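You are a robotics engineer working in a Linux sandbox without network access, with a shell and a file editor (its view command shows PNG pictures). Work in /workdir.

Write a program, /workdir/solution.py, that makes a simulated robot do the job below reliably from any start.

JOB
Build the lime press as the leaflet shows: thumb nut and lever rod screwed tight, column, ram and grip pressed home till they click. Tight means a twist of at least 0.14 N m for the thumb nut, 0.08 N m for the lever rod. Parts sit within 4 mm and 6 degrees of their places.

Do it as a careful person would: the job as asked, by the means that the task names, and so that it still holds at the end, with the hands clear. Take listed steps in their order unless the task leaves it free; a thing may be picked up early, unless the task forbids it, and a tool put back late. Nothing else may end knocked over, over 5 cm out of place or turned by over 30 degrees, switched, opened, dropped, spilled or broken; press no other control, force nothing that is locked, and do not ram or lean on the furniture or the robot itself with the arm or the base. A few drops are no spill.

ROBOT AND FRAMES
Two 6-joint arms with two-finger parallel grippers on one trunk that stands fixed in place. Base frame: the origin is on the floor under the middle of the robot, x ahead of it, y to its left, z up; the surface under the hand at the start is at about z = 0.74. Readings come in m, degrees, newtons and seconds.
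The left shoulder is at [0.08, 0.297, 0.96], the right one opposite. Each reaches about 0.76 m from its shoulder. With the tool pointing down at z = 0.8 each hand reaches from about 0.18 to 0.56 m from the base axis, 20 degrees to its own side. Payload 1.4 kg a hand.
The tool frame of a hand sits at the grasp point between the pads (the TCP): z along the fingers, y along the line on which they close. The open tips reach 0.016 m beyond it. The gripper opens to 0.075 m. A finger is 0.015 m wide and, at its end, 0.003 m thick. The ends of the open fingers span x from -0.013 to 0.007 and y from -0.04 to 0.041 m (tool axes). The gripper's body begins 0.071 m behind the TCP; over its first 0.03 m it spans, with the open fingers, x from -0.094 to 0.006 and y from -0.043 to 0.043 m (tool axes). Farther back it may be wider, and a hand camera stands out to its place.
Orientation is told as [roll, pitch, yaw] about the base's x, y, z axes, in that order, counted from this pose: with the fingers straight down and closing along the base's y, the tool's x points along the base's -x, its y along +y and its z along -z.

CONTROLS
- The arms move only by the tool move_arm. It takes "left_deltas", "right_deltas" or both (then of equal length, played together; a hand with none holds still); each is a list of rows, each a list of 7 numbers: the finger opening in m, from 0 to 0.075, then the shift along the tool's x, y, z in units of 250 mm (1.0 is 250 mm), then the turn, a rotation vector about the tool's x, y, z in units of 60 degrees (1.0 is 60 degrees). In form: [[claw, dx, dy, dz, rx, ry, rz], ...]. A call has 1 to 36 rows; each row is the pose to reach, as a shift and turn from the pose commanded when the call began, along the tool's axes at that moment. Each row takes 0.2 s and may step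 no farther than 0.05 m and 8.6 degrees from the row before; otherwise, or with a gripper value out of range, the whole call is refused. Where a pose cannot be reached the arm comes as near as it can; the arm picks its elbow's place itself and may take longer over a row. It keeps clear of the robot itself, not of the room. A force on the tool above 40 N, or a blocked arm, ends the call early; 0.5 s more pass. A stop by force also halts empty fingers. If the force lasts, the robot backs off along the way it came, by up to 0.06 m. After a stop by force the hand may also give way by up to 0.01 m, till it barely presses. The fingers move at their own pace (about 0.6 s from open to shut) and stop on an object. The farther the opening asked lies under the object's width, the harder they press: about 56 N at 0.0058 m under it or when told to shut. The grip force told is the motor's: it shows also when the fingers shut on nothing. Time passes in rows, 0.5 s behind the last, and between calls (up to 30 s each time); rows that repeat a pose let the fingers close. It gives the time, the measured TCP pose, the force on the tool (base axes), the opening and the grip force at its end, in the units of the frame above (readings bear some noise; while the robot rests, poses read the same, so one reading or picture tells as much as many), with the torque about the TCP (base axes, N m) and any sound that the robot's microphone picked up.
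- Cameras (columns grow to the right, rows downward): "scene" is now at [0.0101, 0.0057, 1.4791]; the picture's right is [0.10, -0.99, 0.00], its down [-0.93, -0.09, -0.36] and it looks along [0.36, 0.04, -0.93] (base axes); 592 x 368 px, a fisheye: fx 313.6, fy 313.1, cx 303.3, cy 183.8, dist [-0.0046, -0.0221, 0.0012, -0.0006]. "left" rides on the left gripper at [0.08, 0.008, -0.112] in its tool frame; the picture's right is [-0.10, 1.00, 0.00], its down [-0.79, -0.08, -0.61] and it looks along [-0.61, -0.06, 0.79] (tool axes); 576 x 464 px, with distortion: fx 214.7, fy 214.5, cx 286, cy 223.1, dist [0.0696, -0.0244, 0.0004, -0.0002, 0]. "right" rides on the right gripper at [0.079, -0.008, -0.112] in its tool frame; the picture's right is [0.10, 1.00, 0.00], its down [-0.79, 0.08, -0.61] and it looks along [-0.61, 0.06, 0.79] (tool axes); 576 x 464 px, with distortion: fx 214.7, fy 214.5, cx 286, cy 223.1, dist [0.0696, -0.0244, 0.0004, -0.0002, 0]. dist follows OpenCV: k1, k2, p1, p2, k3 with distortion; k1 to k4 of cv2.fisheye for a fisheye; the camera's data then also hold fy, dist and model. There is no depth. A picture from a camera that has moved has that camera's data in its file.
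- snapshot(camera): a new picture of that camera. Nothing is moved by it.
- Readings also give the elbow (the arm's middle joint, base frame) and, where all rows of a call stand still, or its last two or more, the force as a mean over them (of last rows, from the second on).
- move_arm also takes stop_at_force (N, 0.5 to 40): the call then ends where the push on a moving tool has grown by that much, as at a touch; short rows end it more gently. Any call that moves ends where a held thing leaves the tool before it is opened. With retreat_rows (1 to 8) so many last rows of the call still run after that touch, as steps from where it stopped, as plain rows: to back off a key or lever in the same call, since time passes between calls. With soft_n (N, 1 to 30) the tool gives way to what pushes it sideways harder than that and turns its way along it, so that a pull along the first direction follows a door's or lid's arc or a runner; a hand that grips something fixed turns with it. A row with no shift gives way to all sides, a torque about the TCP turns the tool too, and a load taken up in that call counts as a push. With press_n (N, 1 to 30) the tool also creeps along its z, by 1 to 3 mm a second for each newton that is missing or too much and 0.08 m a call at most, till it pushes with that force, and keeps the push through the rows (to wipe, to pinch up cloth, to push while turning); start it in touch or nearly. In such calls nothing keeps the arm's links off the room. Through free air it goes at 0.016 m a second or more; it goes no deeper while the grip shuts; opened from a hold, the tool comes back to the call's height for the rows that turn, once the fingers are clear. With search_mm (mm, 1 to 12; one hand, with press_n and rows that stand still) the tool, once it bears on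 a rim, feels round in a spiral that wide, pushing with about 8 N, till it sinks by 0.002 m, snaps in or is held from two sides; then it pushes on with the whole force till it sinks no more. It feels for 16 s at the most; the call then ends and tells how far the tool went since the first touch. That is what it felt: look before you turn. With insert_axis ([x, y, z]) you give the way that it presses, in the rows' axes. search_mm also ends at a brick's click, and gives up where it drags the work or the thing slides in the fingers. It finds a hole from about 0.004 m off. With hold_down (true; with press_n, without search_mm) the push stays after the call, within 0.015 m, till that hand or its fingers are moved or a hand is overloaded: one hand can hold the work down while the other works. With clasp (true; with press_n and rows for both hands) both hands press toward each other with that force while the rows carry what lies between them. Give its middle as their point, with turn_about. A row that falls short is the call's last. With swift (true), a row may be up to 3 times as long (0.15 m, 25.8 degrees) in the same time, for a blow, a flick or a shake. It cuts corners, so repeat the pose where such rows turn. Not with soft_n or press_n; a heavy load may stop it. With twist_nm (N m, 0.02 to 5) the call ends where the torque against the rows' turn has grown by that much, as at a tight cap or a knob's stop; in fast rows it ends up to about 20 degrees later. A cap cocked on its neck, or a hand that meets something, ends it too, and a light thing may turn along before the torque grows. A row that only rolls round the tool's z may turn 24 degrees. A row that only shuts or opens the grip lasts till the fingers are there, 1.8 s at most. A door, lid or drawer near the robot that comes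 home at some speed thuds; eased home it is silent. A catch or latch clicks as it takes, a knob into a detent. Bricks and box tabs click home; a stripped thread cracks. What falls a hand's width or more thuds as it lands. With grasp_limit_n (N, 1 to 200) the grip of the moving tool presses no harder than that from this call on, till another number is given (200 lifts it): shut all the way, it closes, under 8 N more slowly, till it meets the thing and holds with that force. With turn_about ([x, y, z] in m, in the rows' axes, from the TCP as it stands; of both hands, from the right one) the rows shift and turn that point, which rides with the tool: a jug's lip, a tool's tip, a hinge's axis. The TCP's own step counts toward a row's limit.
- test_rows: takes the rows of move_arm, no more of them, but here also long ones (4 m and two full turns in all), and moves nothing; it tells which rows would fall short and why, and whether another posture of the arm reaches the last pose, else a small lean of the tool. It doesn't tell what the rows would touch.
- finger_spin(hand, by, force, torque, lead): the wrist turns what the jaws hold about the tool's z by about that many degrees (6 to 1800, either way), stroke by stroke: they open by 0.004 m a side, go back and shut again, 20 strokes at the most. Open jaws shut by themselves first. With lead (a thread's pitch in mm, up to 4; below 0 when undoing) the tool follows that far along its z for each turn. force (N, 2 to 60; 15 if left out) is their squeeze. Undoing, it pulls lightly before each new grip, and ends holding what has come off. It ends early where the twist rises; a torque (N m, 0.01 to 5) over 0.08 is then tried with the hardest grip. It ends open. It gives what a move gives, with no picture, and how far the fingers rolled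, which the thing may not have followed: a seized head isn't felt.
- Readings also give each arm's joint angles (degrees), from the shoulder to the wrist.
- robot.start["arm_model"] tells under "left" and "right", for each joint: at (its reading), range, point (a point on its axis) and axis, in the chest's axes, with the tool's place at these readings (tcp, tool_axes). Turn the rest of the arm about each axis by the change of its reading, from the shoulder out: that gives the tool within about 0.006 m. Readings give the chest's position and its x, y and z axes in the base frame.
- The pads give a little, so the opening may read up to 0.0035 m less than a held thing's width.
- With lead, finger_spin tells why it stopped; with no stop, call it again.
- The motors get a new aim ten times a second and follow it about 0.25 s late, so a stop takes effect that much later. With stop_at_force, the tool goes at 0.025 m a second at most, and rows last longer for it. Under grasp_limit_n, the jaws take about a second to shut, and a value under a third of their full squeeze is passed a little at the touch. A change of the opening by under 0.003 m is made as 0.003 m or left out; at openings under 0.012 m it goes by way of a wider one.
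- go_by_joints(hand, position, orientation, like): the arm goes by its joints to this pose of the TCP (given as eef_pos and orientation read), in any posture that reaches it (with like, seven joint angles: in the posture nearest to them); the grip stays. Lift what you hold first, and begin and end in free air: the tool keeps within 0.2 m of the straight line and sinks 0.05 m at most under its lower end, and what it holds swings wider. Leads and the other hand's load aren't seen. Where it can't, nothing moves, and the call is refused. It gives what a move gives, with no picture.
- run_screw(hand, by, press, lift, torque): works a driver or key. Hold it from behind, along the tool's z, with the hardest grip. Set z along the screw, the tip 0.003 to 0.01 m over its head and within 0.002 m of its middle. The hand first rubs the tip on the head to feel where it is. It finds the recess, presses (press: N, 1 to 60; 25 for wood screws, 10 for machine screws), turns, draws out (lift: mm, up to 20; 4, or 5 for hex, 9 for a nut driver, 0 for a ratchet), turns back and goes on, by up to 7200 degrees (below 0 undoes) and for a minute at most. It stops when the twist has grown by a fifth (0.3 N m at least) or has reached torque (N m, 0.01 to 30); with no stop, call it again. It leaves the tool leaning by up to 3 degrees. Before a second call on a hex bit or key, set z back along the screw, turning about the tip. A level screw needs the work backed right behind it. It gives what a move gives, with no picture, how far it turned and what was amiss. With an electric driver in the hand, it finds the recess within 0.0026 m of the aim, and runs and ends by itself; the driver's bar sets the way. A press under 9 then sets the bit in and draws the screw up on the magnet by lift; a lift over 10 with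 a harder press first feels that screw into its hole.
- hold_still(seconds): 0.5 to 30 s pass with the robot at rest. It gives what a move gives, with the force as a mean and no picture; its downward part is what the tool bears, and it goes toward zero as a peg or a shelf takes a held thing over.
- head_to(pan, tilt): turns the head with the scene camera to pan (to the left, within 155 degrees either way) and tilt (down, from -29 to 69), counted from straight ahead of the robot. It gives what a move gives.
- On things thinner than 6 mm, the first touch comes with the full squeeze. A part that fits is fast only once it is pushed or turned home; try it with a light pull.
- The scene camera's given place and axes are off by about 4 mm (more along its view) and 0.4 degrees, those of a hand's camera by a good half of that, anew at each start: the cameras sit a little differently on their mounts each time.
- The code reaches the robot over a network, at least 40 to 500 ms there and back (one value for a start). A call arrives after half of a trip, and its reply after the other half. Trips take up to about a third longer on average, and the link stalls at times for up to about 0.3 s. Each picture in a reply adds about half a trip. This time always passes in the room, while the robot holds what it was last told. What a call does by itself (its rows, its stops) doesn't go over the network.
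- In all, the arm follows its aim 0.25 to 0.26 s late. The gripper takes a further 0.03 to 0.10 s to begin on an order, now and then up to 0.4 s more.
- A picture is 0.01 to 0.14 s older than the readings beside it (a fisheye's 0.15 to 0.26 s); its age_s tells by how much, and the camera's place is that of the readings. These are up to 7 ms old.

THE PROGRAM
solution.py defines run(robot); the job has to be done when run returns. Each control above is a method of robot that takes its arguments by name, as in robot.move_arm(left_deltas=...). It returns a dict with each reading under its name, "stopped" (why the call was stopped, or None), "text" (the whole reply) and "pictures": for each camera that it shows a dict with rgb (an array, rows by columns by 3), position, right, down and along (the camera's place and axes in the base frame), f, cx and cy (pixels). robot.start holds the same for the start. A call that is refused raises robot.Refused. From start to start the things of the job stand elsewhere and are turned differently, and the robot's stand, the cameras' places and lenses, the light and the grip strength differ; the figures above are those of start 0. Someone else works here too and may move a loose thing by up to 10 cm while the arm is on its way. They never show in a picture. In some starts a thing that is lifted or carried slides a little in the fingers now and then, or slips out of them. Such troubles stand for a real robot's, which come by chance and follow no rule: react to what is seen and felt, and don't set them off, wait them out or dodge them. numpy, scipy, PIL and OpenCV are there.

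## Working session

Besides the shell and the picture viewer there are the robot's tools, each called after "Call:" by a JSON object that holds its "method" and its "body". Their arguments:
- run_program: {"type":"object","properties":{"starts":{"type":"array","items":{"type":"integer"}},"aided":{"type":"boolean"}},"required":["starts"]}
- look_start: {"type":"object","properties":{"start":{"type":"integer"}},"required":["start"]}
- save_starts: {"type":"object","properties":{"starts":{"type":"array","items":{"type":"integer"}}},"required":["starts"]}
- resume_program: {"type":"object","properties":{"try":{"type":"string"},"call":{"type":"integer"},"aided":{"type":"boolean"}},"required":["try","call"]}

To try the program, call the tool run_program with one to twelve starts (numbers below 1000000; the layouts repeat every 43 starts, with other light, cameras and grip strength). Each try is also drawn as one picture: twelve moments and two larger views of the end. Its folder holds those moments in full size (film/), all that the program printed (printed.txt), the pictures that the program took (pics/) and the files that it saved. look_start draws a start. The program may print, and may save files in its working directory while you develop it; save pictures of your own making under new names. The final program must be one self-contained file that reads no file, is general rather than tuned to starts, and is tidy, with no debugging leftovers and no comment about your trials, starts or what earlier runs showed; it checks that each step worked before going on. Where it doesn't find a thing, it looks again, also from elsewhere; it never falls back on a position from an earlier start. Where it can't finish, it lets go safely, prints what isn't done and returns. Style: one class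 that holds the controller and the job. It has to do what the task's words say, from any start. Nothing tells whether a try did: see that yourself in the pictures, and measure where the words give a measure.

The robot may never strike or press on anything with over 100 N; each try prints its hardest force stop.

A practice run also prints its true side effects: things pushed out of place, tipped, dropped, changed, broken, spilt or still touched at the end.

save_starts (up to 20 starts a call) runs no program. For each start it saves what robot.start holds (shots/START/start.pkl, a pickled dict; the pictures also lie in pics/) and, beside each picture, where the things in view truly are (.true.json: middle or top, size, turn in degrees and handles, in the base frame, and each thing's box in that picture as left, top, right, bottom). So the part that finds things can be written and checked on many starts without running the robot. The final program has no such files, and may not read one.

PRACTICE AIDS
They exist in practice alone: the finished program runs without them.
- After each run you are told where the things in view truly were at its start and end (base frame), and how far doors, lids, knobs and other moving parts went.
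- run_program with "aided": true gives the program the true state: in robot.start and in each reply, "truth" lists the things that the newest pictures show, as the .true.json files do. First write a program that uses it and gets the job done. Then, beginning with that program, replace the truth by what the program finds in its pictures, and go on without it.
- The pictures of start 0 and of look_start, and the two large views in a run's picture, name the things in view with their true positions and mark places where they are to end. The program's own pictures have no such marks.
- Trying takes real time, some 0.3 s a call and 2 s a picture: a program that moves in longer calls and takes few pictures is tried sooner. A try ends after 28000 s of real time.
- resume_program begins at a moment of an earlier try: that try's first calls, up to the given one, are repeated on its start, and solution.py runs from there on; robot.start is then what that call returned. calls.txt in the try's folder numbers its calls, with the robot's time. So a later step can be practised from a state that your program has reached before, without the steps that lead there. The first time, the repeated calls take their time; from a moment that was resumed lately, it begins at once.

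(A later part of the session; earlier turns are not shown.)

```bash
cd /workdir; cat src/d_job.py
```

```text
# ------------------------------------------------------------------ the job

MATERIAL = {"holder": "brown", "ring arm": "green", "gear head": "green", "sleeve": "black", "grip": "black"}


def part(mate, seat, clear, entry, symmetry, grasps, squeeze=40, catch=0, thread=0, lead=1.38, tight=0):
    """mate: what it goes into or onto. seat: its place on the base. clear, entry: how far above that place it is
    free, and meets its mate. symmetry: the ways in which it fits (0: round). grasps: (x, z, least z of the
    fingers, width, depth on the pads). All in mm; squeeze in N."""
    return Record(mate=mate, seat=pose(np.array(seat) * MM), clear=clear * MM, entry=entry * MM, symmetry=symmetry,
                  grasps=np.array(grasps) * MM, squeeze=squeeze, catch=catch * MM, thread=thread * MM,
                  lead=lead * MM, tight=tight)


PARTS = {
    "column": part("base", (50, 0, 20), 28, 28, 4, [(0, z, 0, 18, 2) for z in (150, 135, 120)], catch=5),
    "cup": part("base", (-25, 0, 20), 6.2, 6.2, 0, [(0, 40, 0, 51, 4)], 25),
    "ring arm": part("column", (50, 0, 100), 118, 104, 1, [(0, 23, 0, 32, 13), (-32, 5, 2.5, 22, 12)]),
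    "funnel": part("ring arm", (-25, 0, 81), 28, 11, 0, [(0, 34, 28.5, 57, 9)], 25),
    "strainer": part("funnel", (-25, 0, 115.3), 5.7, 5.7, 0, [(0, 11, 5.5, 57, 9)], 25),
    "dome": part("strainer", (-25, 0, 118.8), 22, 7, 0, [(0, 34, 29.5, 19, 9)]),
    "sleeve": part("column", (50, 0, 134), 84, 70, 4, [(0, 25, 0, 26, 7)]),
    "gear head": part("column", (50, 0, 172), 46, 32, 1, [(0, 20, 0, 31.4, 6), (-72, 20, 0, 28, 6)]),
    "nut": part("column", (50, 0, 204), 14, 14, 0, [(0, 8, 3, 26.5, 8)], thread=8.3, tight=0.14),
    "ram": part("gear head", (-25, 0, 148.5), 55.5, 55.5, 0, [(0, 78, 70, 18, 7)], catch=6),
    "rod": part("gear head", (10, -26, 179), 23, 23, 0, [(0, 46, 0, 16, 5)], thread=8.3, tight=0.08),
    "grip": part("rod", (10, -26, 235), 42, 42, 0, [(0, 30, 0, 23.3, 9), (0, 30, 0, 23.3, 12.5)], catch=8),
}
LIFT = 0.055
PITCHES = (-30, -15, 0, 15, 25, 35, 45, 55, 65, 78, 90, 105, 120)
IN_HOLDER = {"column": (-72, 0, 14), "funnel": (-6, 0, 24), "ram": (48, 0, 14), "rod": (88, 0, 14)}
TRUNK = shape([box(115, 82, 760, 895, 40, y) for y in range(-328, 329, 164)] + [cone(55, 55, 890, 1560, -30)])
OPEN = 0.075
FRICTION = np.array([0.3, 0.85, 0.85, 0.6, 0.45, 0.45]) * DEG
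PLAY = np.array([0.14, 0, 0, 0, 0.05, 0.03]) * DEG
GIVE = np.array([0.15, 0.1, 0.1, 0.8, 0.6, 0.3]) * DEG
# An arm's calibration: twist of the shoulder, joint offsets, flex per torque of three joints, twist of the tool.
USUAL = np.r_[np.zeros(4), -0.8 * DEG, np.zeros(7), np.array([0.05, 0.04, 0.15]) * DEG, np.zeros(6)]
DOUBT = np.r_[np.array([11, 7, 5]) * MM, np.array([0.3, 0.5, 0.6, 0.6, 0.6, 0.9, 2.8, 2.5, 2.5]) * DEG,
              np.array([0.015, 0.02, 0.12]) * DEG, np.full(3, 1.2 * MM), np.full(3, 0.3 * DEG)]
JITTER = spread(0.5, 0.13)
IDLE_TWIST = 0.055
NEIGHBOURS = shape([box(300, 200, 0, 90, 50, 680), box(150, 200, 0, 300, 300, 750)])
SLID = spread(np.array([4, 0.6, 4]), np.array([0.5, 6, 0.5]))
IN_HAND = spread(np.array([1.2, 0.6, 1.2]), np.array([0.5, 1.2, 0.5]))


class Trouble(Exception):
    """A step did not work out."""


class PressBuilder:
    def __init__(self, robot):
        self.robot = robot
        self.reply = robot.start
        self.random = np.random.default_rng(0)
        self.arms = {side: self.make_arm(side) for side in HANDS}
        self.things = {}
        self.built = []
        self.clutter = []
        self.racked = list(IN_HOLDER)
        self.snapped = False

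    # -------------------------------------------------------------- knowing where the arms are

    def make_arm(self, side):
        start = self.robot.start
        joints = np.array(start["arm_model"][side]["point"]) + start["chest position"]
        arm = Record(side=side, shoulder=pose((*joints[0, :2], joints[1, 2])), calibration=USUAL.copy(),
                     cov=np.diag(DOUBT ** 2), sightings=[], friction=FRICTION.copy(), bias=np.zeros(6),
                     heading=np.zeros(6), opening=OPEN, held=None, fingers=np.eye(4), trim=np.eye(4),
                     watching=False)
        arm.q = arm.aim = self.read_joints(arm)
        arm.mount = inv(self.read_tool(side)) @ make_view(start["pictures"][side]).pose
        return arm

    def read_tool(self, side):
        turn = Rotation.from_euler("xyz", self.reply[side + "_orientation"], degrees=True)
        return pose(self.reply[side + "_eef_pos"], turn.as_matrix() @ np.diag([-1.0, 1.0, -1.0]))

    def read_joints(self, arm):
        return posture(inv(arm.shoulder) @ self.read_tool(arm.side))

    def width(self, arm):
        return self.reply[arm.side + "_gripper_width"]

    def tool(self, arm, q=None, calibration=None):
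        """Where the tool truly is at these joint angles."""
        q = arm.q if q is None else q
        c = arm.calibration if calibration is None else calibration
        bent = q + c[6:12] + weight_torque(q) * np.r_[0, c[12:15], 0, 0]
        return arm.shoulder @ twist(c[:6]) @ chain(bent)[..., 6, :, :] @ twist(c[15:]) @ arm.trim

    def solve(self, arm, tools):
        """The joint angles at which the tool truly has these poses."""
        c = arm.calibration
        q = posture(inv(arm.shoulder @ twist(c[:6])) @ tools @ inv(twist(c[15:]) @ arm.trim)) - c[6:12]
        return q - weight_torque(q) * np.r_[0, c[12:15], 0, 0]

    def camera(self, arm):
        """The hand camera's true pose in the tool frame."""
        return inv(arm.fingers) @ arm.mount

    def sensitivity(self, arm, q, frame):
        """Twists of the tool, in frame, for each number of the calibration."""
        back = np.linalg.inv(self.tool(arm, q)) @ frame
        change = np.array([inv(frame) @ self.tool(arm, q, arm.calibration + 1e-6 * unit) @ back
                           for unit in np.eye(len(USUAL))])
        return np.moveaxis(change[..., [0, 1, 2, 2, 0, 1], [3, 3, 3, 1, 2, 0]], 0, -1) / 1e-6

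    def doubt(self, arm, frame, touching=False):
        """Covariance of the tool's pose as a twist of frame; a touch bends the arm unseen by the motors."""
        slope = self.sensitivity(arm, arm.q, frame)
        cov = slope @ arm.cov @ slope.T + carried(JITTER, inv(frame) @ self.tool(arm))
        if touching:
            give = adjoint(inv(frame) @ pose(self.tool(arm)[:3, 3])) @ jacobian(arm.q) * GIVE
            cov = cov + give @ give.T
        return cov

    def recalibrate(self, arm):
        """Fits the arm's calibration to all the tool poses that its camera has measured."""
        for _ in range(4):
            info, pull = np.diag(DOUBT ** -2), (USUAL - arm.calibration) / DOUBT ** 2
            for q, tool, weight in arm.sightings:
                error = -untwist(inv(tool) @ self.tool(arm, q))
                slope = self.sensitivity(arm, q, tool)
                weight = weight / (1 + error @ weight @ error / 30) if len(arm.sightings) > 4 else weight
                info, pull = info + slope.T @ weight @ slope, pull + slope.T @ weight @ error
            arm.cov = np.linalg.inv(info)
            arm.calibration = arm.calibration + arm.cov @ pull

    # -------------------------------------------------------------- moving

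    def other(self, arm):
        return self.arms["right" if arm.side == "left" else "left"]

    def take_reply(self, reply):
        self.reply = reply
        self.snapped |= "snap" in reply["text"]
        for arm in self.arms.values():
            read = self.read_joints(arm)
            arm.q = np.clip(arm.q, read - PLAY, read + PLAY)

    def anchor(self, arm):
        """Commands the pose that the arm has, so that the rows start from a known one."""
        side = arm.side
        aim = self.read_joints(arm)
        self.take_reply(self.robot.go_by_joints(hand=side, position=self.reply[side + "_eef_pos"],
                                                orientation=self.reply[side + "_orientation"],
                                                like=self.reply[side + "_joint angles"]))
        arm.aim, arm.heading = aim, np.zeros(6)

    def send(self, arm, aims, **options):
        """Commands these joint angles in turn; gives all that the robot told."""
        steps, last = [], arm.aim
        for aim in aims:
            change = untwist(inv(chain(last)[6]) @ chain(aim)[6])
            count = 1 + int(max(norm(change[:3]) / 0.04, norm(change[3:]) / (7 * DEG)))
            steps += list(np.linspace(last, aim, count + 1)[1:])
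            last = aim
        told = ""
        for first in range(0, len(steps), 36):
            batch = np.array(steps[first:first + 36])
            rows = [[float(arm.opening), *(untwist(T) / np.repeat([0.25, 60 * DEG], 3)).tolist()]
                    for T in inv(chain(arm.aim)[6]) @ chain(batch)[:, 6]]
            self.take_reply(self.robot.move_arm(**{arm.side + "_deltas": rows}, **options))
            arm.aim = batch[-1]
            told += self.reply["text"]
            if self.reply["stopped"] or "out of reach" in self.reply["text"]:
                why = self.reply["stopped"] or "a pose was out of reach"
                self.anchor(arm)
                raise Trouble(f"the {arm.side} arm fell short: {why}")
        return told

    def drive(self, arm, path, push=0, learn=False, **options):
        """Follows a path of joint angles, leading each joint by its friction; push is added to the aims."""
        aims, last = [], arm.q
        for q in path:
            moving = np.abs(q - last) > 0.04 * DEG
            arm.heading = np.where(moving, np.sign(q - last), arm.heading)
            last = np.where(moving, q, last)
            aims.append(q + arm.bias + arm.heading * (arm.friction + PLAY))
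        aims, before = list(np.array(aims) + push), arm.q
        if len(path) > 3:
            arm.q = path[-1] - 3 * PLAY * arm.heading
        told = self.send(arm, aims + aims[-1:], **options)
        if learn:
            moved = np.abs(arm.q - (path[-4] if len(path) > 3 else before)) > 0.3 * DEG
            short = np.clip(path[-1] - arm.q, -DEG, DEG) * moved
            arm.bias += 0.4 * short
            arm.friction = np.clip(arm.friction + 0.15 * short * arm.heading, 0.3 * FRICTION, 2.5 * FRICTION)
        return told

    def straight(self, arm, start, goal, step=0.01):
        """Joint angles along a straight move of the tool."""
        shift, turn = goal[:3, 3] - start[:3, 3], untwist(inv(start) @ goal)[3:]
        count = 1 + int(max(norm(shift) / step, norm(turn) / (step * 5)))
        path = self.solve(arm, np.array([shifted(start, shift * k) @ twist(np.r_[0, 0, 0, turn * k])
                                         for k in np.arange(1, count + 1) / count]))
        if leeway(path).min() < -1 * DEG:
            raise Trouble(f"the {arm.side} arm cannot reach that far")
        return path

    def slide(self, arm, goal, step=0.01, **options):
        return self.drive(arm, self.straight(arm, self.tool(arm), goal, step), **options)

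    def settle(self, arm, goal, point=None, within=0.5 * MM):
        """Trims the tool's pose till a point that rides with it is on the arc that the shoulder dips along."""
        point = goal[:3, 3] if point is None else point
        rider = inv(goal) @ pose(point)
        for _ in range(9):
            error = -untwist(pose(-point) @ self.tool(arm) @ rider)
            slope = adjoint(pose(self.tool(arm)[:3, 3] - point)) @ jacobian(arm.q)
            weights = np.diag(1 / np.array([within, within, 1.6 * MM, 0.7 * DEG, 0.7 * DEG, 0.8 * DEG]))
            weights[:2, 2] = -slope[:2, 1] / slope[2, 1] / within
            error, slope = weights @ error, weights @ slope
            if max(norm(error[:2]), np.abs(error[2:]).max()) < 1:
                break
            reluctance = np.diag([12.0, 6, 12, 1, 1, 2]) / DEG ** 2
            change = np.linalg.solve(slope.T @ slope + reluctance, slope.T @ error)
            wanted = np.abs(change) > np.array([0.12, 0.12, 0.12, 0.03, 0.03, 0.15]) * DEG
            change[wanted] = np.linalg.solve((slope.T @ slope + reluctance)[np.ix_(wanted, wanted)],
                                             (slope.T @ error)[wanted])
            heading = np.where(wanted, np.sign(change), arm.heading)
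            aim = arm.aim + wanted * change + (heading - arm.heading) * (0.7 * arm.friction + PLAY)
            arm.heading = heading
            self.send(arm, [aim])
        arm.bias += np.clip(arm.aim - arm.q - arm.heading * (arm.friction + PLAY) - arm.bias, -DEG / 2, DEG / 2)

    def dipped(self, q, depth):
        """The posture in which the shoulder alone has lowered the tool by depth."""
        return q - np.eye(6)[1] * depth / jacobian(q)[2, 1]

    def set_fingers(self, arm, opening, **options):
        arm.opening = opening
        return self.send(arm, [arm.aim] * 2, **options)

    # -------------------------------------------------------------- keeping clear

    def bodies(self, names=None):
        return [(SHAPES[name], T) for name, T in self.things.items() if names is None or name in names]

    def balls(self, arm, q, opening, load=None):
        """Centres (by posture) and radii of balls that cover the arm, its hand and a (shape, pose) load."""
        hand = hand_balls(round(opening, 3))
        if load:
            hand = np.vstack([hand, np.c_[apply(load[1], load[0].skin), np.zeros(len(load[0].skin))]])
        tools = self.tool(arm, q)
        joints = (arm.shoulder @ chain(q))[:, :, :3, 3]
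        links = [joints[:, j] + k * (joints[:, j + 1] - joints[:, j])
                 for j, count in ((1, 4), (2, 5), (3, 2)) for k in np.arange(1, count + 1) / count]
        centres = hand[:, :3] @ tools[:, :3, :3].transpose(0, 2, 1) + tools[:, None, :3, 3]
        return np.concatenate([centres, np.stack(links, 1)], 1), np.r_[hand[:, 3], np.full(len(links), 0.045)]

    def load(self, arm):
        return arm.held and (SHAPES[arm.held.name], arm.held.pose)

    def clearance(self, arm, q, opening=None, load=None, without=(), table=True, alone=False):
        """Least distance, up to 5 cm, from everything else in each of these postures."""
        centres, radii = self.balls(arm, q, self.width(arm) if opening is None else opening, load)
        gaps = np.full(centres.shape[:2], 0.05)
        if table:
            gaps = np.minimum(gaps, centres[..., 2] - TABLE - radii)
        radii = np.broadcast_to(radii, gaps.shape)
        for form, T in [*self.bodies(set(self.things) - set(without)), *self.clutter, (TRUNK, np.eye(4))]:
            local = apply(inv(T), centres)
            near = norm(np.maximum(np.abs(local - form.middle) - form.size / 2, 0)) - radii < 0.05
            if near.any():
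                gaps[near] = np.minimum(gaps[near], distance(form.solids, local[near]) - radii[near])
        if not alone:
            partner = self.other(arm)
            others, sizes = self.balls(partner, partner.q[None], self.width(partner), self.load(partner))
            for big in (sizes > 0.03, sizes <= 0.03):
                apart = cKDTree(others[0][big]).query(centres, distance_upper_bound=0.16)[0]
                gaps = np.minimum(gaps, apart - sizes[big].max() - radii - 0.01)
        return gaps.min(1)

    def joint_line(self, start, goal):
        """Postures from start to goal, close enough for one row each."""
        tools = chain(np.linspace(start, goal, 9))[:, 6]
        length = max(norm(np.diff(tools[:, :3, 3], axis=0)).sum() / 0.028, np.abs(goal - start).max() / (5 * DEG))
        return np.linspace(start, goal, 2 + int(length))[1:]

    def route(self, arm, goal):
        """A clear path of joint angles to the goal: the direct one, or the shortest detour found."""
        start, load = arm.q, self.load(arm)
        ends = np.array([start, goal])
        tight, tips = 0.8 * self.clearance(arm, ends, load=load) - 2 * MM, chain(ends)[:, 6, :3, 3]

        def slack(postures, margin):
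            """Clearance beyond the margin, which is less near a tight start or goal."""
            away = norm(chain(postures)[:, 6, None, :3, 3] - tips)
            return self.clearance(arm, postures, load=load) - np.minimum(margin, (tight + 0.2 * away).min(1))

        def through(stops, margin):
            path = np.vstack([self.joint_line(a, b) for a, b in zip((start, *stops), (*stops, goal))])
            clear = leeway(path).min() > min(0, leeway(start)) - DEG and all(
                slack(path[k::4], margin).min() > 0 for k in range(min(4, len(path))))
            return path if clear else None

        path = through((), 0.032)
        for margin, scatter in itertools.product((0.032, 0.018), (0.03, 0.05, 0.08, 0.12, 0.16, 0.22)):
            if path is not None:
                break
            share = np.tile([[0.0], [1.0]], (100, 1)) + self.random.normal(0, 0.3, (200, 1))
            tools = self.tool(arm, start + np.clip(share, 0, 1) * (goal - start))
            tools[:, :3, 3] += scatter * (self.random.normal(0, 0.7, (200, 3)) + (-0.2, 0, 0.7))
            tools = np.array([T @ twist(np.r_[0, 0, 0, self.random.normal(0, 2 * scatter, 3)]) for T in tools])
            stops = self.solve(arm, tools)
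            good = leeway(stops) > 0
            good[good] = slack(stops[good], margin) > 0.004
            detours = [(stop,) for stop in stops[good]]
            detours += list(zip(stops[0::2][good[0::2]], stops[1::2][good[1::2]]))
            detours.sort(key=lambda way: norm(np.diff([start, *way, goal], axis=0) * [2, 2, 2, 1, 1, 0.5]).sum())
            path = next((found for way in detours[:60] if (found := through(way, margin)) is not None), None)
        if path is None:
            raise Trouble(f"no clear way for the {arm.side} arm")
        gaps = self.clearance(arm, np.vstack([start, path]), load=load)
        rows = np.ceil(0.044 / np.maximum(np.minimum(gaps[1:], gaps[:-1]), 0.015)).astype(int)
        return np.vstack([np.linspace(a, b, count + 1)[1:] for a, b, count in zip([start, *path], path, rows)])

    def travel(self, arm, goal):
        """Goes round all obstacles to a tool pose."""
        arm.trim, arm.watching = np.eye(4), False
        q = self.solve(arm, goal)
        if leeway(q) < -DEG:
            raise Trouble(f"the {arm.side} arm cannot reach that far")
        path = self.route(arm, q)
        last = path[-2] if len(path) > 1 else arm.q
        self.drive(arm, np.vstack([path[:-1], last + (q - last) * np.array([[0.55], [0.85], [1]])]), learn=True)

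    def park(self, arm):
        """Draws the arm back to its own side, out of the way and of the head camera's view."""
        side = 1 if arm.side == "left" else -1
        goal = tool_pose((0.2, side * 0.56, 1.04), side * 55 * DEG, 35 * DEG)
        if norm(self.tool(arm)[:3, 3] - goal[:3, 3]) > 0.03:
            self.travel(arm, goal)

    # -------------------------------------------------------------- looking

    def look(self, arm):
        """A picture from a hand's camera, with the camera's true pose and the hands blocked out."""
        view = make_view(self.robot.snapshot(camera=arm.side)["pictures"][arm.side])
        read = posture(inv(arm.shoulder) @ view.pose @ inv(arm.mount))
        arm.q = np.clip(arm.q, read - PLAY, read + PLAY)
        view.pose = self.tool(arm) @ self.camera(arm)
        for each in self.arms.values():
            block_out_hand(view, self.tool(each), self.width(each))
        return view

    def find_fingers(self, arm, picture):
        """Measures how the fingers sit before the hand's camera."""
        view = make_view(picture)
        view.pose = arm.mount
        seen = fit(view, [(finger_outline(self.width(arm)), np.eye(4))], np.eye(4),
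                   spread(np.array([2, 2, 3.2]), 0.2))
        if seen.share > 0.5:
            arm.fingers = twist(seen.step)
        return seen.share > 0.5

    def places(self):
        """Where everything is, held things too."""
        return {**self.things, **{arm.held.name: self.tool(arm) @ arm.held.pose
                                  for arm in self.arms.values() if arm.held}}

    def fit_things(self, view, names, frame, cov):
        places = self.places()
        return fit(view, [(SHAPES[name], places[name]) for name in names], frame, cov,
                   [(SHAPES[name], T) for name, T in places.items() if name not in names])

    def measure(self, cameras, views, frame, doubts, touching=None):
        """Corrects the poses of parts, and of the arms that look, against the rest of the press.

        doubts holds a covariance for each part, as a twist of frame; it is brought up to date.
        Gives for each part the largest share of its edges that a camera found.
        """
        keys = [arm.side for arm in cameras] + list(doubts)
        cov = block_diag(*(self.doubt(arm, frame, arm is touching) for arm in cameras), *doubts.values())
        holders = {arm.held.name: arm for arm in cameras if arm.held}
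        press = [name for name in ("base", *self.built) if name not in doubts]
        shares = dict.fromkeys(doubts, 0.0)
        for camera, view in zip(cameras, views):
            for name in (None, *doubts):
                signs = [(key == name) + (name in holders and key == holders[name].side) - (key == camera.side)
                         for key in keys]
                mix = np.kron(signs, np.eye(6))
                prior = mix @ cov @ mix.T
                view.pose = self.tool(camera) @ self.camera(camera)
                seen = self.fit_things(view, [name] if name else press, frame, prior)
                if seen.share < 0.27 or seen.count < 25:
                    continue
                if name:
                    shares[name] = max(shares[name], seen.share)
                gain = cov @ mix.T @ np.linalg.inv(prior)
                cov = cov - gain @ (prior - np.linalg.inv(seen.info + np.linalg.inv(prior))) @ gain.T
                for key, step in zip(keys, (gain @ seen.step).reshape(-1, 6)):
                    if key in self.arms:
                        arm = self.arms[key]
                        arm.trim = arm.trim @ nudged(np.eye(4), inv(self.tool(arm)) @ frame, step)
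                    elif key in holders:
                        held = holders[key].held
                        held.pose = nudged(held.pose, inv(self.tool(holders[key])) @ frame, step)
                    else:
                        self.things[key] = nudged(self.things[key], frame, step)
        for name in doubts:
            block = slice(6 * keys.index(name), 6 * keys.index(name) + 6)
            doubts[name] = cov[block, block]
        return shares

    def viewpoints(self, arm, point, distances, pitches, rolls=(0,)):
        """Reachable postures in which the hand's camera has a free view of a point."""
        tools = []
        for azimuth, pitch, roll, far in itertools.product(range(-120, 121, 15), pitches, rolls, distances):
            turn = tool_pose((0, 0, 0), azimuth * DEG, pitch * DEG) @ upright(0, 0, 0, roll * DEG)
            tools.append(shifted(turn, point - apply(turn, arm.mount[:3, 3] + far * np.array([-0.26, 0, 0.966]))))
        q = self.solve(arm, np.array(tools))
        q = q[leeway(q) > 6 * DEG]
        return q[self.clearance(arm, q, OPEN) > 0.035] if len(q) else q

    def calibrate(self, arm):
        """Looks at the base from where the arm's errors are least known; gives the pictures."""
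        base, taken = self.things["base"], []
        choices = self.viewpoints(arm, apply(base, (0, 0, 0.02)), (0.24, 0.33), (0, 15, 30, 45), (-60, 0, 60))
        while len(arm.sightings) < 7:
            if not len(choices) or len(taken) > 14:
                raise Trouble(f"the {arm.side} hand's camera does not find the base")
            slopes = self.sensitivity(arm, choices, base) / np.sqrt(np.diag(JITTER))[:, None]
            unknown = np.einsum("nij,jk,nik->n", slopes, arm.cov, slopes)
            best = np.argmax(unknown) if arm.sightings else np.argmin(norm(choices - choices.mean(0)))
            q, choices = choices[best], np.delete(choices, best, 0)
            try:
                self.travel(arm, self.tool(arm, q))
            except Trouble:
                continue
            view, cov = self.look(arm), self.doubt(arm, base)
            taken.append((view, arm.q))
            seen = self.fit_things(view, ["base"], base, cov)
            if seen.share > 0.35 and seen.count > 150:
                held_back = np.linalg.solve(seen.info + 0.02 * np.linalg.inv(cov), np.linalg.solve(cov, seen.step))
                tool = base @ inv(twist(seen.step + held_back)) @ inv(base) @ self.tool(arm)
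                noise = carried(np.linalg.inv(seen.info), inv(tool) @ base) + JITTER
                arm.sightings.append((arm.q, tool, np.linalg.inv(noise)))
                self.recalibrate(arm)
        for view, q in taken:
            view.pose = self.tool(arm, q) @ self.camera(arm)
        return [view for view, _ in taken]
```

```bash
cd /workdir; cat src/e_find.py dev/devbot.py dev/x13.py dev/build.sh
```

```text
    # -------------------------------------------------------------- finding things

    def overview(self, pan=0):
        """A picture of the table from the head, with the arms blocked out."""
        if abs(self.reply["head pan, tilt"] - np.array([pan, 58])).max() > 1:
            self.take_reply(self.robot.head_to(pan=pan, tilt=58))
            self.take_reply(self.robot.hold_still(seconds=0.5))
        view = make_view(self.robot.snapshot(camera="scene")["pictures"]["scene"])
        for arm in self.arms.values():
            block_out_hand(view, self.tool(arm), self.width(arm))
        return view

    def guesses(self, view, name, toppled=False):
        """The poses in which a thing best explains the patches that nothing else does."""
        base, form, material = self.things["base"], SHAPES[name], MATERIAL.get(name, "steel")
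        shown = open_table(view, base, [*self.bodies(set(self.things) - self.group(name)), (TRUNK, np.eye(4))])
        if shown.mean() < 0.03:
            return []
        symmetry = PARTS[name].symmetry if name in PARTS else 1
        rests = resting_poses(form, symmetry)
        rests = rests if toppled else rests[1:2] if name == "grip" else rests[:1]
        found = []
        for patch, rest in itertools.product(patches(materials(view, base)[material] & shown), rests):
            span = 360 if abs(rest[2, 2]) < 0.99 else 360 // symmetry if symmetry else 1
            laid = [(*overlay(view, patch, shown, form, upright(0, 0, 0, yaw * DEG) @ rest,
                              0.005 if material == "steel" else np.inf), yaw) for yaw in range(0, span, 10)]
            for _ in range(3):
                overlap, T, yaw = max(laid, key=lambda guess: guess[0], default=(0, None, 0))
                if overlap > 0.35 and (name != "holder" or T[:3, 0] @ (T - base)[:3, 3] > 0):
                    found.append(Record(overlap=overlap, pose=T))
                laid = [guess for guess in laid if abs(wrap(guess[2] - yaw, span)) > 25]
        return sorted(found, key=lambda guess: -guess.overlap)[:12]

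    def confirm(self, name, T, views, doubt=6):
        """Refines a pose in the hand pictures that show it best; gives it with the share of its edges found."""
        form, others = SHAPES[name], self.bodies(set(self.things) - self.group(name))
        rays = [view.pose[:3, 3] - apply(T, form.middle) for view in views]
        worth = [len(visible_edges(view, [(form, T)], others)) * abs(ray[2]) ** 0.5 / norm(ray) ** 1.5
                 for view, ray in zip(views, rays)]
        spins = name == "holder" or PARTS[name].symmetry or abs(T[2, 2]) < 0.99
        cov, shares = spread(np.array([doubt, doubt, 0.1]), np.array([0.01, 0.01, 1.5 * doubt if spins else 0.01])), []
        for k in np.argsort(worth)[::-1][:4]:
            frame, prior = pose(apply(T, form.middle)), cov + spread(0.4 if len(views) == 1 else 1, 0.1)
            seen = fit(views[k], [(form, T)], frame, prior, others)
            if seen.count:
                gain = cov @ np.linalg.inv(prior)
                T = nudged(T, frame, gain @ seen.step)
                cov = cov - gain @ (prior - np.linalg.inv(seen.info + np.linalg.inv(prior))) @ gain.T
                shares.append(seen.share)
        return Record(pose=T, share=sum(shares) / max(len(shares), min(2, len(views))))

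    def best_guess(self, name, guesses, views):
        """The guess that the hand pictures bear out best, or None."""
        best = Record(score=0.5, pose=None)
        for guess in guesses:
            seen = self.confirm(name, guess.pose, views)
            if seen.share + 0.3 * guess.overlap > best.score and seen.share > 0.28:
                best = Record(score=seen.share + 0.3 * guess.overlap, pose=seen.pose)
        return best.pose

    def group(self, name):
        """The things that move along with this one."""
        return {name, *self.racked} if name == "holder" else {name}

    def note(self, name, T):
        """Records where a thing is; None if that is not known."""
        for each in self.group(name):
            self.things.pop(each, None)
            if T is not None:
                self.things[each] = T if each == name else T @ pose(np.array(IN_HOLDER[each]) * MM)

    def survey(self):
        """Finds the base, calibrates both arms on it and finds all the parts."""
        for arm in self.arms.values():
            self.find_fingers(arm, self.robot.start["pictures"][arm.side])
            self.anchor(arm)
            self.slide(arm, tool_pose((*self.tool(arm)[:2, 3], 1.05), 0, 30 * DEG), 0.03)
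        for arm in self.arms.values():
            self.park(arm)
        for pan in (0, 15, -15):
            view = self.overview(pan)
            base = find_base(view)
            if base is not None:
                break
        else:
            raise Trouble("the base is nowhere to be seen")
        self.note("base", base)
        self.note("leaflet", find_leaflet(view, base))
        for guess in self.guesses(view, "holder")[:1]:
            self.note("holder", guess.pose)
        self.clutter, pictures = [(NEIGHBOURS, base), (shape([box(400, 450, 0, 40, 140, 40)]), base)], []
        for arm in self.arms.values():
            pictures += self.calibrate(arm)
            self.park(arm)
        self.clutter.pop()
        view = self.overview(pan)
        for name in (*MATERIAL, "cup", "strainer", "dome", "nut"):
            self.note(name, self.best_guess(name, self.guesses(view, name), pictures))

    def peek(self, point):
        """Hand pictures of a point on the table, from both arms if they get there."""
        views = []
        for arm in self.arms.values():
            choices = self.viewpoints(arm, point, (0.24, 0.3, 0.38), (-15, 0, 15, 30, 45, 60))
            eyes = (self.tool(arm, choices) @ arm.mount)[:, :3, 3] - point if len(choices) else np.zeros((0, 3))
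            for k in np.argsort(-eyes[:, 2] / norm(eyes) ** 2)[:3]:
                try:
                    arm.opening = OPEN
                    self.travel(arm, self.tool(arm, choices[k]))
                except Trouble:
                    continue
                views.append(self.look(arm))
                self.park(arm)
                break
        return views

    def search(self, name):
        """Looks for a thing that is not where it was, first from the head and then from near by."""
        self.note(name, None)
        for arm in self.arms.values():
            self.park(arm)
        for pan in (0, 12, -12):
            guesses, spots = self.guesses(self.overview(pan), name, name != "holder"), []
            for guess in guesses:
                spot = apply(guess.pose, SHAPES[name].middle)
                if len(spots) < 3 and all(norm(spot - other) > 0.08 for other in spots):
                    spots.append(spot)
            for spot in spots + [apply(self.things["base"], (0.1, 0, 0))]:
                views = self.peek(spot)
                near = [guess for view in views for guess in self.guesses(view, name, name != "holder")]
                self.note(name, self.best_guess(name, guesses + near, views) if views else None)
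                if name in self.things:
                    return
        raise Trouble(f"the {name} is nowhere to be seen")

    def sight_part(self, arm, name):
        """Measures a resting part from close by, also if it has been moved."""
        view, loose = self.look(arm), "holder" if name in self.racked else name
        T, form = self.things[loose], SHAPES[loose]
        around = pose(apply(T, form.middle))
        turns = (0, 30, -30) if name == "sleeve" else (0, 180) if tilt_of(T) > 1 else (0,)
        fits = [self.confirm(loose, nudged(T, around, np.r_[np.zeros(5), turn * DEG]), [view], 4) for turn in turns]
        if max(seen.share for seen in fits) < 0.42:
            fits += [self.confirm(loose, guess.pose, [view], 4) for guess in self.guesses(view, loose)]
        best = max(fits, key=lambda seen: seen.share)
        self.note(loose, best.pose if best.share > 0.28 else None)
        if name not in self.things:
            raise Trouble(f"the {loose} is not where it was")
        if name in self.racked:
            frame = pose(apply(self.things[name], SHAPES[name].middle))
            seen = self.fit_things(view, [name], frame, spread(np.array([1, 1, 0.3]), np.array([0.5, 0.5, 0.01])))
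            self.things[name] = nudged(self.things[name], frame, seen.step * (seen.share > 0.25))


# ================= development layer
import pickle, base64, time, traceback, sys
np.set_printoptions(precision=2, suppress=True, linewidth=200)
TRUE = {'press base': 'base', 'square column': 'column', 'juice cup': 'cup', 'ring arm': 'ring arm', 'funnel': 'funnel', 'strainer cone': 'strainer',
        'pressing dome': 'dome', 'spacer sleeve': 'sleeve', 'gear head': 'gear head', 'thumb nut': 'nut', 'ram': 'ram', 'lever rod': 'rod', 'lever grip': 'grip', 'parts holder': 'holder', 'leaflet': 'leaflet'}
MID = {'ring arm': (-46, 0), 'gear head': (-36, -11)}
U = np.array([1e3, 1e3, 1e3, 57.3, 57.3, 57.3])
def true_pose(t):
    n = TRUE[t['name']]; yaw = (t['yaw'] + (0 if n == 'holder' else 90)) * DEG
    if n == 'grip' and t['foot_top_z'][1] - t['foot_top_z'][0] < 0.04:
        return pose(t['centre'], rotation((0, 0, yaw)) @ rotation((0, np.pi / 2, 0))) @ pose((0, 0, -0.027))
    return upright(*t['centre'][:2], t['foot_top_z'][0], yaw) @ pose((*(-np.array(MID.get(n, (0, 0))) * MM), 0))
class Spy:
    def __init__(s, robot): s.r = robot; s.start = robot.start; s.Refused = robot.Refused; s.n = 0; s.truth = {}; s.note(robot.start); s.trace = []
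    def note(s, r):
        for t in r.get('truth') or []:
            if t['name'] in TRUE and not (t['name'] in ('parts holder', 'leaflet') and t['centre'][1] > 0.33): s.truth[TRUE[t['name']]] = dict(t, n=s.n)
    def __getattr__(s, k):
        def call(**kw):
            r = getattr(s.r, k)(**kw); s.n += 1; s.note(r)
            extra = [l for l in r['text'].split('\n') if not l.startswith(('left', 'right', 'chest', 'head', 'time', 'stops so'))] if k != 'snapshot' else []
            if extra: log('   >>', s.n, extra)
            return r
        return call
LOG = open('log.txt', 'w')
def log(*a): print(*a, file=LOG, flush=True)
class Dev(PressBuilder):
    keep = True
    def __init__(s, robot):
        super().__init__(Spy(robot))
    def look(s, arm):
        v = super().look(arm)
        if s.keep: s.dump(v, arm.side)
        return v
    def overview(s, pan=0):
        v = super().overview(pan); s.dump(v, 'scene'); return v
    def dump(s, v, side):
        pickle.dump(dict(view={k: x for k, x in vars(v).items() if k != 'tones'}, side=side, things=dict(s.things), built=list(s.built), racked=list(s.racked), truth={k: t for k, t in s.robot.truth.items() if t['n'] == s.robot.n},
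                         arms={h: (s.tool(a), s.width(a), a.held and dict(vars(a.held))) for h, a in s.arms.items()}), open(f'v{s.robot.n:04d}.pkl', 'wb'))
    def fit_things(s, view, names, frame, cov):
        r = super().fit_things(view, names, frame, cov); s.fits = getattr(s, 'fits', []) + ['%s %.2f/%d' % (names[0] if len(names) == 1 else 'press', r.share, r.count)]; return r
    def flush(s):
        f, s.fits = getattr(s, 'fits', []), []
        return ' '.join(f[-10:])
    def save(s, tag):
        state = {k: v for k, v in vars(s).items() if k not in ('robot', 'reply')}
        pickle.dump(state, open(f"state_{tag.replace(' ', '')}_{s.robot.n}.pkl", 'wb')); log('== state', tag, s.robot.n, 't', s.reply.get('time_s'))
    @classmethod
    def resumed(cls, robot, blob, n):
        s = cls.__new__(cls); vars(s).update(pickle.loads(base64.b64decode(blob))); s.robot = Spy(robot); s.robot.n = n; s.reply = robot.start
        if 'left_eef_pos' not in s.reply: s.take_reply(s.robot.hold_still(seconds=0.5))
        return s
    def true_base(s):
        b = s.things['base']; return upright(round(b[0, 3] / 0.05 + 0.1) * 0.05 - 0.005, round((b[1, 3] - 0.03) / 0.05) * 0.05 + 0.03, TABLE)
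    def error(s, n):
        t = s.robot.truth.get(n)
        if t is None or n not in s.things: return None
        return short((apply(inv(s.things['base']) @ s.things[n], SHAPES[n].middle) - apply(inv(s.true_base()), t['centre'])) * 1e3) + ('' if t['n'] >= s.robot.n - 1 else 'old')
    def survey(s):
        if 'base' in s.things: return
        super().survey(); s.flush(); log('survey', {n: s.error(n) for n in (*MATERIAL, 'cup', 'strainer', 'dome', 'nut')}, 'leaflet' in s.things); s.save('survey')
    def sight_load(s, arm, touching=False):
        s.flush(); r = super().sight_load(arm, touching); log('   load', s.robot.n, 'touch' * touching, 'est', s.where(arm), 'true', s.true_off(arm.held.name), s.flush()); return r
    def where(s, arm): return short(untwist(inv(s.things['base'] @ PARTS[arm.held.name].seat) @ s.tool(arm) @ arm.held.pose) * U)
    def true_off(s, n):
        t = s.robot.truth.get(n)
        if t is None or t['n'] < s.robot.n - 1: return None
        return '%s yaw %d tilt %d' % (short((inv(s.true_base() @ PARTS[n].seat) @ np.r_[t['centre'], 1])[:3] * 1e3 - (*MID.get(n, (0, 0)), SHAPES[n].size[2] * 500)), t['yaw'] + 90, t['tilt'])
    def confirm(s, name, T, views, doubt=6):
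        r = super().confirm(name, T, views, doubt); s.fits = getattr(s, 'fits', []) + ['%s~%.2f' % (name, r.share)]; return r
    def sight_part(s, arm, name):
        before = s.error(name); s.flush()
        try: super().sight_part(arm, name)
        finally: log('   part', s.robot.n, name, 'error', before, '->', s.error(name), s.flush())
    def search(s, name):
        log('   search', name, s.robot.n, s.robot.truth.get(name)); s.save('search'); super().search(name); log('   found', s.error(name), 'tilt %.0f' % (tilt_of(s.things[name]) / DEG), s.robot.truth.get(name))
    def tell(s, arm, tag, pic=False):
        log('  ', tag, s.robot.n, s.where(arm), 'F', s.reply[arm.side + '_contact_force'], 'w', s.width(arm), *((s.look(s.other(arm)) and s.true_off(arm.held.name),) if pic else ()))
    def plan(s, name, early=False):
        t = time.process_time(); p = super().plan(name, early)
        if p: log('---', name, 'early' * early, p.arm.side, p.take.kind, 'score %.1f' % p.score, 'stop', None if p.stop is None else short(untwist(p.stop) * U), 'cpu %.1f' % (time.process_time() - t), 't', s.reply.get('time_s'))
        return p
    def probe(s, arm, aside):
        super().probe(arm, aside); s.tell(arm, 'probe')
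    def stir(s, arm, *a, **k):
        super().stir(arm, *a, **k); s.tell(arm, 'stir')
    def lower(s, arm):
        s.save(arm.held.name + 'in'); super().lower(arm); s.tell(arm, 'lowered', bool(s.robot.truth))
    def swing(s, arm, goal, height, force=0):
        m = super().swing(arm, goal, height, force)
        if arm.opening == 0:
            if s.robot.truth: s.keep, k = False, s.keep; s.look(arm); s.keep = k
            log('   swing %.0f h %.1f' % (goal / DEG, height * 1e3), s.where(arm), 'M %.2f' % m, 'w', s.width(arm), s.true_off(arm.held.name))
        return m
    def press(s, arm, force, rows=3):
        r = super().press(arm, force, rows); s.tell(arm, 'press %g' % force); return r
    def is_seated(s, arm, name):
        s.flush(); r = super().is_seated(arm, name)
        log('   seated', name, r, short(untwist(inv(s.things['base'] @ PARTS[name].seat) @ s.things[name]) * U), 'true', s.true_off(name), s.flush()); return r
    def recover(s, arm):
        if arm.side == 'left': log('!!! trouble', s.robot.n, sys.exc_info()[1]); s.save('trouble')
        super().recover(arm)
    def install(s, name):
        if name in s.built: return
        super().install(name); s.save(name)
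def short(v): return '[' + ' '.join('%.1f' % x for x in v) + ']'
def begin(robot):
    return Dev.resumed(robot, BLOB, CALL) if BLOB else Dev(robot)
def run(robot):
    s = begin(robot)
    try: s.build()
    except Exception: log(traceback.format_exc()); print('FAILED', s.built[-1:])
    s.overview(); log('END', s.reply['time_s'], {n: s.true_off(n) for n in PARTS})
#!/bin/bash
# build.sh experiment.py [state.pkl]
cd /workdir; cat src/[a-z]_*.py dev/devbot.py > solution.py
if [ -n "$2" ]; then n=$(basename $2 .pkl | sed 's/.*_//'); echo "BLOB='$(base64 -w0 $2)'; CALL=$n" >> solution.py; else echo "BLOB=None" >> solution.py; fi
cat $1 >> solution.py; python3 -m py_compile solution.py
```

```bash
cd /workdir; sed -n 1,250p src/e_job.py
```

```text
    # -------------------------------------------------------------- choosing how to hold a part

    def holds(self, name):
        """The ways to hold a part, each with the tool's pose in the part's frame."""
        spec, found = PARTS[name], []
        pitches = PITCHES + (-60, -75, -90, -105, -120) * int(tilt_of(self.things[name]) > 1)
        for (k, (x, z, floor, width, depth)), pitch, azimuth in itertools.product(
                enumerate(spec.grasps), pitches, range(0, 360, 90 if spec.symmetry else 15)):
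            tool = tool_pose((x, 0, z), azimuth * DEG, pitch * DEG) @ pose((MM, 0, -depth))
            tool[2, 3] += max(0, floor - apply(tool, finger_slices(0)[0, 0])[:, 2].min())
            hand = hand_balls(round(width + 0.002, 3))
            if (distance(SHAPES[name].solids, apply(tool, hand[:, :3])) - hand[:, 3]).min() > -0.5 * MM:
                found.append(Record(tool=tool, width=width, opening=min(OPEN, width + 0.02), pitch=pitch,
                                    kind=(k, pitch, azimuth if spec.symmetry == 1 else 0)))
        return found

    def rate(self, arm, name, holds, place, lift):
        """How well each hold can reach a part at this place from above; minus infinity if it cannot."""
        tools = np.array([[shifted(place @ hold.tool, k * lift * UP) for k in (0, 0.3, 0.6, 1)] for hold in holds])
        q = self.solve(arm, tools)
        room = leeway(q).min(1)
        scores = np.full(len(holds), -np.inf)
        for opening in {hold.opening for hold in holds}:
            good = (room > 3 * DEG) & np.array([hold.opening == opening for hold in holds])
            if good.any():
                gap = self.clearance(arm, q[good].reshape(-1, 6), opening, without=[name], table=False, alone=True)
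                gap = gap.reshape(-1, 4).min(1)
                centres, radii = self.balls(arm, q[good, 0], opening)
                over = centres[..., 2] - radii - TABLE - np.where(radii > 7.5 * MM, 8 * MM, MM)
                worth = np.minimum(room[good] / (25 * DEG), 1) + np.minimum(gap / 0.02, 1)
                scores[good] = np.where((gap > 3 * MM) & (over.min(1) > 0), worth, -np.inf)
        lean = np.arctan2(-tools[:, 0, 2, 0], -tools[:, 0, 2, 2]) / DEG
        return scores - np.abs(lean - 25) / 90 - 2 * np.abs(tools[:, 0, 2, 1])

    def seat(self, name):
        """Where a part belongs, given where its mate has come to sit."""
        spec = PARTS[name]
        if spec.mate not in self.built:
            return self.things["base"] @ spec.seat
        return self.things[spec.mate] @ inv(PARTS[spec.mate].seat) @ spec.seat

    def ratings(self, name, holds, place, lift=LIFT):
        return [self.rate(arm, name, holds, place, lift) for arm in self.arms.values()]

    def pair(self, holds, takes, gives):
        """The best arm and holds for a move, from the ratings at both its ends."""
        best = Record(score=-np.inf)
        for arm, first, second in zip(self.arms.values(), takes, gives):
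            for kind in {hold.kind for hold, score in zip(holds, first) if np.isfinite(score)}:
                same = [k for k, hold in enumerate(holds) if hold.kind == kind]
                take, give = same[np.argmax(first[same])], same[np.argmax(second[same])]
                score = first[take] + second[give] + min(first[take], second[give])
                if score > best.score:
                    best = Record(score=score, arm=arm, take=holds[take], give=holds[give])
        return best

    def free_spots(self, name):
        """Places on the table with room around them, the best first."""
        base = self.things["base"]
        spots = bench_grid(base, 0.03)[2:-2, 2:-2].reshape(-1, 3) + 0.005 * UP
        spots = spots[(spots[:, 0] > 0.27) & (spots[:, 0] < 0.52)]
        bodies = self.bodies(set(self.things) - {name}) + self.clutter
        room = np.min([distance(form.solids, apply(inv(T), spots)) for form, T in bodies], 0)
        worth = np.minimum(room, 0.14) - 0.15 * norm(spots[:, :2] - (0.36, np.clip(base[1, 3], -0.05, 0.05)))
        chosen = []
        for k in np.argsort(-worth):
            if room[k] > norm(SHAPES[name].size[:2]) / 2 + 0.015 and all(norm(spots[k] - s) > 0.08 for s in chosen):
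                chosen.append(spots[k])
        return chosen[:8]

    def foreseen(self, name, holds, place, lift=LIFT):
        """The ratings of holds as they will be at a part's turn, with the parts before it built in."""
        things = self.things
        before = itertools.takewhile(lambda other: other != name, PARTS)
        self.things = {**things, **{other: self.seat(other) for other in before if other not in self.built}}
        ratings = self.ratings(name, holds, place, lift)
        self.things = things
        return ratings

    def plan(self, name, early=False):
        """How to move a part next: to its seat, or else to a place on the table from where that can be done.

        early plans for a part whose turn has not come, and gives None if it can stay where it is till then.
        """
        holds, source, spec = self.holds(name), self.things[name], PARTS[name]
        takes = self.foreseen(name, holds, source)
        gives = self.foreseen(name, holds, self.seat(name), spec.clear + 0.025)
        best = self.pair(holds, takes, gives)
        best.stop = None
        if early and np.max(takes) > 1:
            return None
        if early:
            takes = self.ratings(name, holds, source)
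        if best.score < 2.6 and name not in self.racked:
            middle, lying = apply(source, SHAPES[name].middle), tilt_of(source) > 1
            turns = range(0, 360, 30) if spec.symmetry == 1 or lying else (0, 30, 60) if spec.symmetry else (0,)
            for spot, turn in itertools.product(self.free_spots(name), turns):
                stop = upright(*spot[:2], 0, turn * DEG) @ shifted(source, -middle * (1, 1, 0))
                stop[2, 3] += TABLE - apply(stop, SHAPES[name].skin)[:, 2].min()
                first = self.pair(holds, takes, self.ratings(name, holds, stop))
                if first.score - 0.5 > best.score:
                    then = self.pair(holds, self.foreseen(name, holds, stop), gives)
                    first.score, first.stop = min(first.score + 1, then.score) - 1.5, stop
                    best = max(best, first, key=lambda way: way.score)
        if early and best.stop is None:
            return None
        if not np.isfinite(best.score):
            raise Trouble(f"neither hand can bring the {name} to its place")
        return best

    # -------------------------------------------------------------- taking a part

    def grasp(self, arm, name, hold):
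        """Comes down on a part from above and shuts the fingers on it."""
        goal = self.things[name] @ hold.tool
        self.slide(arm, shifted(goal, (LIFT - 0.01) * UP))
        self.slide(arm, shifted(goal, MM * UP), learn=True)
        self.settle(arm, goal, within=0.8 * MM)
        self.set_fingers(arm, 0.0, grasp_limit_n=PARTS[name].squeeze)
        if abs(self.width(arm) - hold.width + 0.5 * MM) > 4 * MM:
            self.set_fingers(arm, hold.opening)
            self.slide(arm, shifted(goal, LIFT * UP))
            raise Trouble(f"the fingers missed the {name}")
        off = untwist(inv(self.tool(arm)) @ self.things.pop(name) @ hold.tool) * [1, 0, 1, 0, 1, 0]
        arm.held = Record(name=name, pose=twist(off) @ inv(hold.tool), width=self.width(arm), cov=IN_HAND)

    def take(self, name, plan):
        """Picks a part up as planned; does not if a close look shows it elsewhere than the plan had it."""
        arm, expected = plan.arm, self.things[name] @ plan.take.tool
        self.park(self.other(arm))
        arm.opening = plan.take.opening
        self.travel(arm, shifted(expected, LIFT * UP))
        self.sight_part(arm, name)
        change = untwist(inv(expected) @ self.things[name] @ plan.take.tool)
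        if norm(change[:3]) > 9 * MM or norm(change[3:]) > 7 * DEG:
            return False
        self.grasp(arm, name, plan.take)
        self.racked = [other for other in self.racked if other != name]
        if not self.is_entered(arm):
            arm.held.pose = arm.held.pose @ plan.take.tool @ inv(plan.give.tool)
            self.slide(arm, shifted(self.tool(arm), LIFT * UP), learn=True)
        return True

    def release(self, arm, lift=LIFT):
        """Leaves the held part where it is and rises."""
        name, tool = arm.held.name, self.tool(arm)
        self.things[name] = tool @ arm.held.pose
        self.set_fingers(arm, min(OPEN, arm.held.width + 0.018))
        arm.held = None
        self.slide(arm, shifted(tool, lift * UP))

    def put_down(self, arm, place):
        name, goal = arm.held.name, place @ inv(arm.held.pose)
        self.travel(arm, shifted(goal, LIFT * UP))
        self.slide(arm, shifted(goal, 6 * MM * UP), learn=True)
        self.slide(arm, shifted(goal, -2 * MM * UP), 0.003)
        self.release(arm)
        self.things[name] = shifted(place, (self.things[name] - place)[:3, 3] * (1, 1, 0))

    def fetch(self, name, early=False):
        """Takes a part in a hold that also reaches its seat, setting it down and taking it anew if need be."""
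        for _ in range(6):
            if name not in self.things:
                self.search("holder" if name in self.racked else name)
            plan = self.plan(name, early)
            if plan is None:
                return None
            if self.take(name, plan):
                if plan.stop is None:
                    return plan.arm
                self.put_down(plan.arm, plan.stop)
        raise Trouble(f"the {name} cannot be brought into a good hold")

    # -------------------------------------------------------------- fitting a part

    def watch(self, watcher, point):
        """Brings the free hand's camera to a new place from where it sees a point across the other's view."""
        arm = self.other(watcher)
        choices = self.viewpoints(watcher, point, (0.2, 0.25, 0.31), (35, 50, 65))
        if not len(choices):
            return
        eyes = (self.tool(watcher, choices) @ watcher.mount)[:, :3, 3] - point
        own = (self.tool(arm) @ arm.mount)[:3, 3] - point
        worth = np.abs(eyes[:, 0] * own[1] - eyes[:, 1] * own[0]) / norm(eyes) ** 1.5 / norm(own[:2])
        stack = point + np.linspace(0, 0.03, 4)[:, None] * UP
        for k, eye in enumerate(eyes + point):
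            covered = [hidden(form.solids, apply(inv(T), stack), apply(inv(T), eye), 4 * MM)
                       for form, T in self.bodies() if distance(form.solids, apply(inv(T), point)) > 0.012]
            worth[k] *= (1 - 0.7 * np.any(covered, 0).mean()) * min(1, norm(choices[k] - watcher.q) / (20 * DEG))
        watcher.opening = OPEN
        for k in np.argsort(-worth)[:3]:
            try:
                self.travel(watcher, self.tool(watcher, choices[k]))
                watcher.watching = True
                return
            except Trouble:
                continue

    def cameras(self, arm):
        return [arm] + [self.other(arm)] * self.other(arm).watching

    def sight_load(self, arm, touching=False):
        """Measures the held part and its mate; gives the share of the part's edges that was found."""
        held, mate = arm.held, PARTS[arm.held.name].mate
        views = [self.look(camera) for camera in self.cameras(arm)]
        usual, slid = (self.fit_things(views[0], [held.name], self.tool(arm), cov) for cov in (IN_HAND, SLID))
        if slid.share > usual.share + 0.06:
            held.pose, held.cov = twist(slid.step) @ held.pose, IN_HAND + np.linalg.inv(slid.info + np.linalg.inv(SLID))
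        frame = pose((self.tool(arm) @ held.pose)[:3, 3])
        doubts = {held.name: carried(held.cov + 0.15 * IN_HAND, inv(frame) @ self.tool(arm))}
        if mate not in ("base", "column"):
            play = spread(np.array([0.4, 0.4, 0.2]), np.array([0.3, 0.3, 0.5 if PARTS[mate].symmetry else 0.01]))
            doubts[mate] = carried(play, inv(frame) @ self.things[mate])
        shares = self.measure(self.cameras(arm), views, frame, doubts, arm if touching else None)
        held.cov = carried(doubts[held.name], inv(self.tool(arm)) @ frame)
        return shares[held.name]

    def height(self, arm):
        """How far the held part is above its seat."""
        return (self.tool(arm) @ arm.held.pose)[2, 3] - self.seat(arm.held.name)[2, 3]

    def is_over_seat(self, arm):
        return norm((self.tool(arm) @ arm.held.pose - self.seat(arm.held.name))[:2, 3]) < 0.015

    def is_entered(self, arm):
        return self.is_over_seat(arm) and self.height(arm) < PARTS[arm.held.name].entry - 4 * MM > 8 * MM

    def over_seat(self, arm, height):
        """The tool's pose with the held part this high above its seat."""
        return self.seat(arm.held.name) @ pose(height * UP) @ inv(arm.held.pose)

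    def push(self, arm, force, q=None):
        """What to add to the joints' aims for a downward force through the held part's axis."""
        q = arm.q if q is None else q
        lever = self.tool(arm, q)[:3, :3] @ arm.held.pose[:3, 3]
        return jacobian(q).T @ np.r_[-force * UP, np.cross(lever, -force * UP)] / STIFFNESS

    def press(self, arm, force, rows=3):
        """Pushes down with this force, without moving aside."""
        goal = arm.q + arm.bias + self.push(arm, force)
        arm.heading = np.zeros(6)
        return self.send(arm, [*np.linspace(arm.aim, goal, rows + 1)[1:], goal])

    def probe(self, arm, aside):
        """Sets the held part down at its mate's mouth."""
        entry = PARTS[arm.held.name].entry
        entering = self.solve(arm, shifted(self.over_seat(arm, entry), aside))
        hover = self.tool(arm, self.dipped(entering, -3.5 * MM))
        self.slide(arm, hover, 0.004)
```

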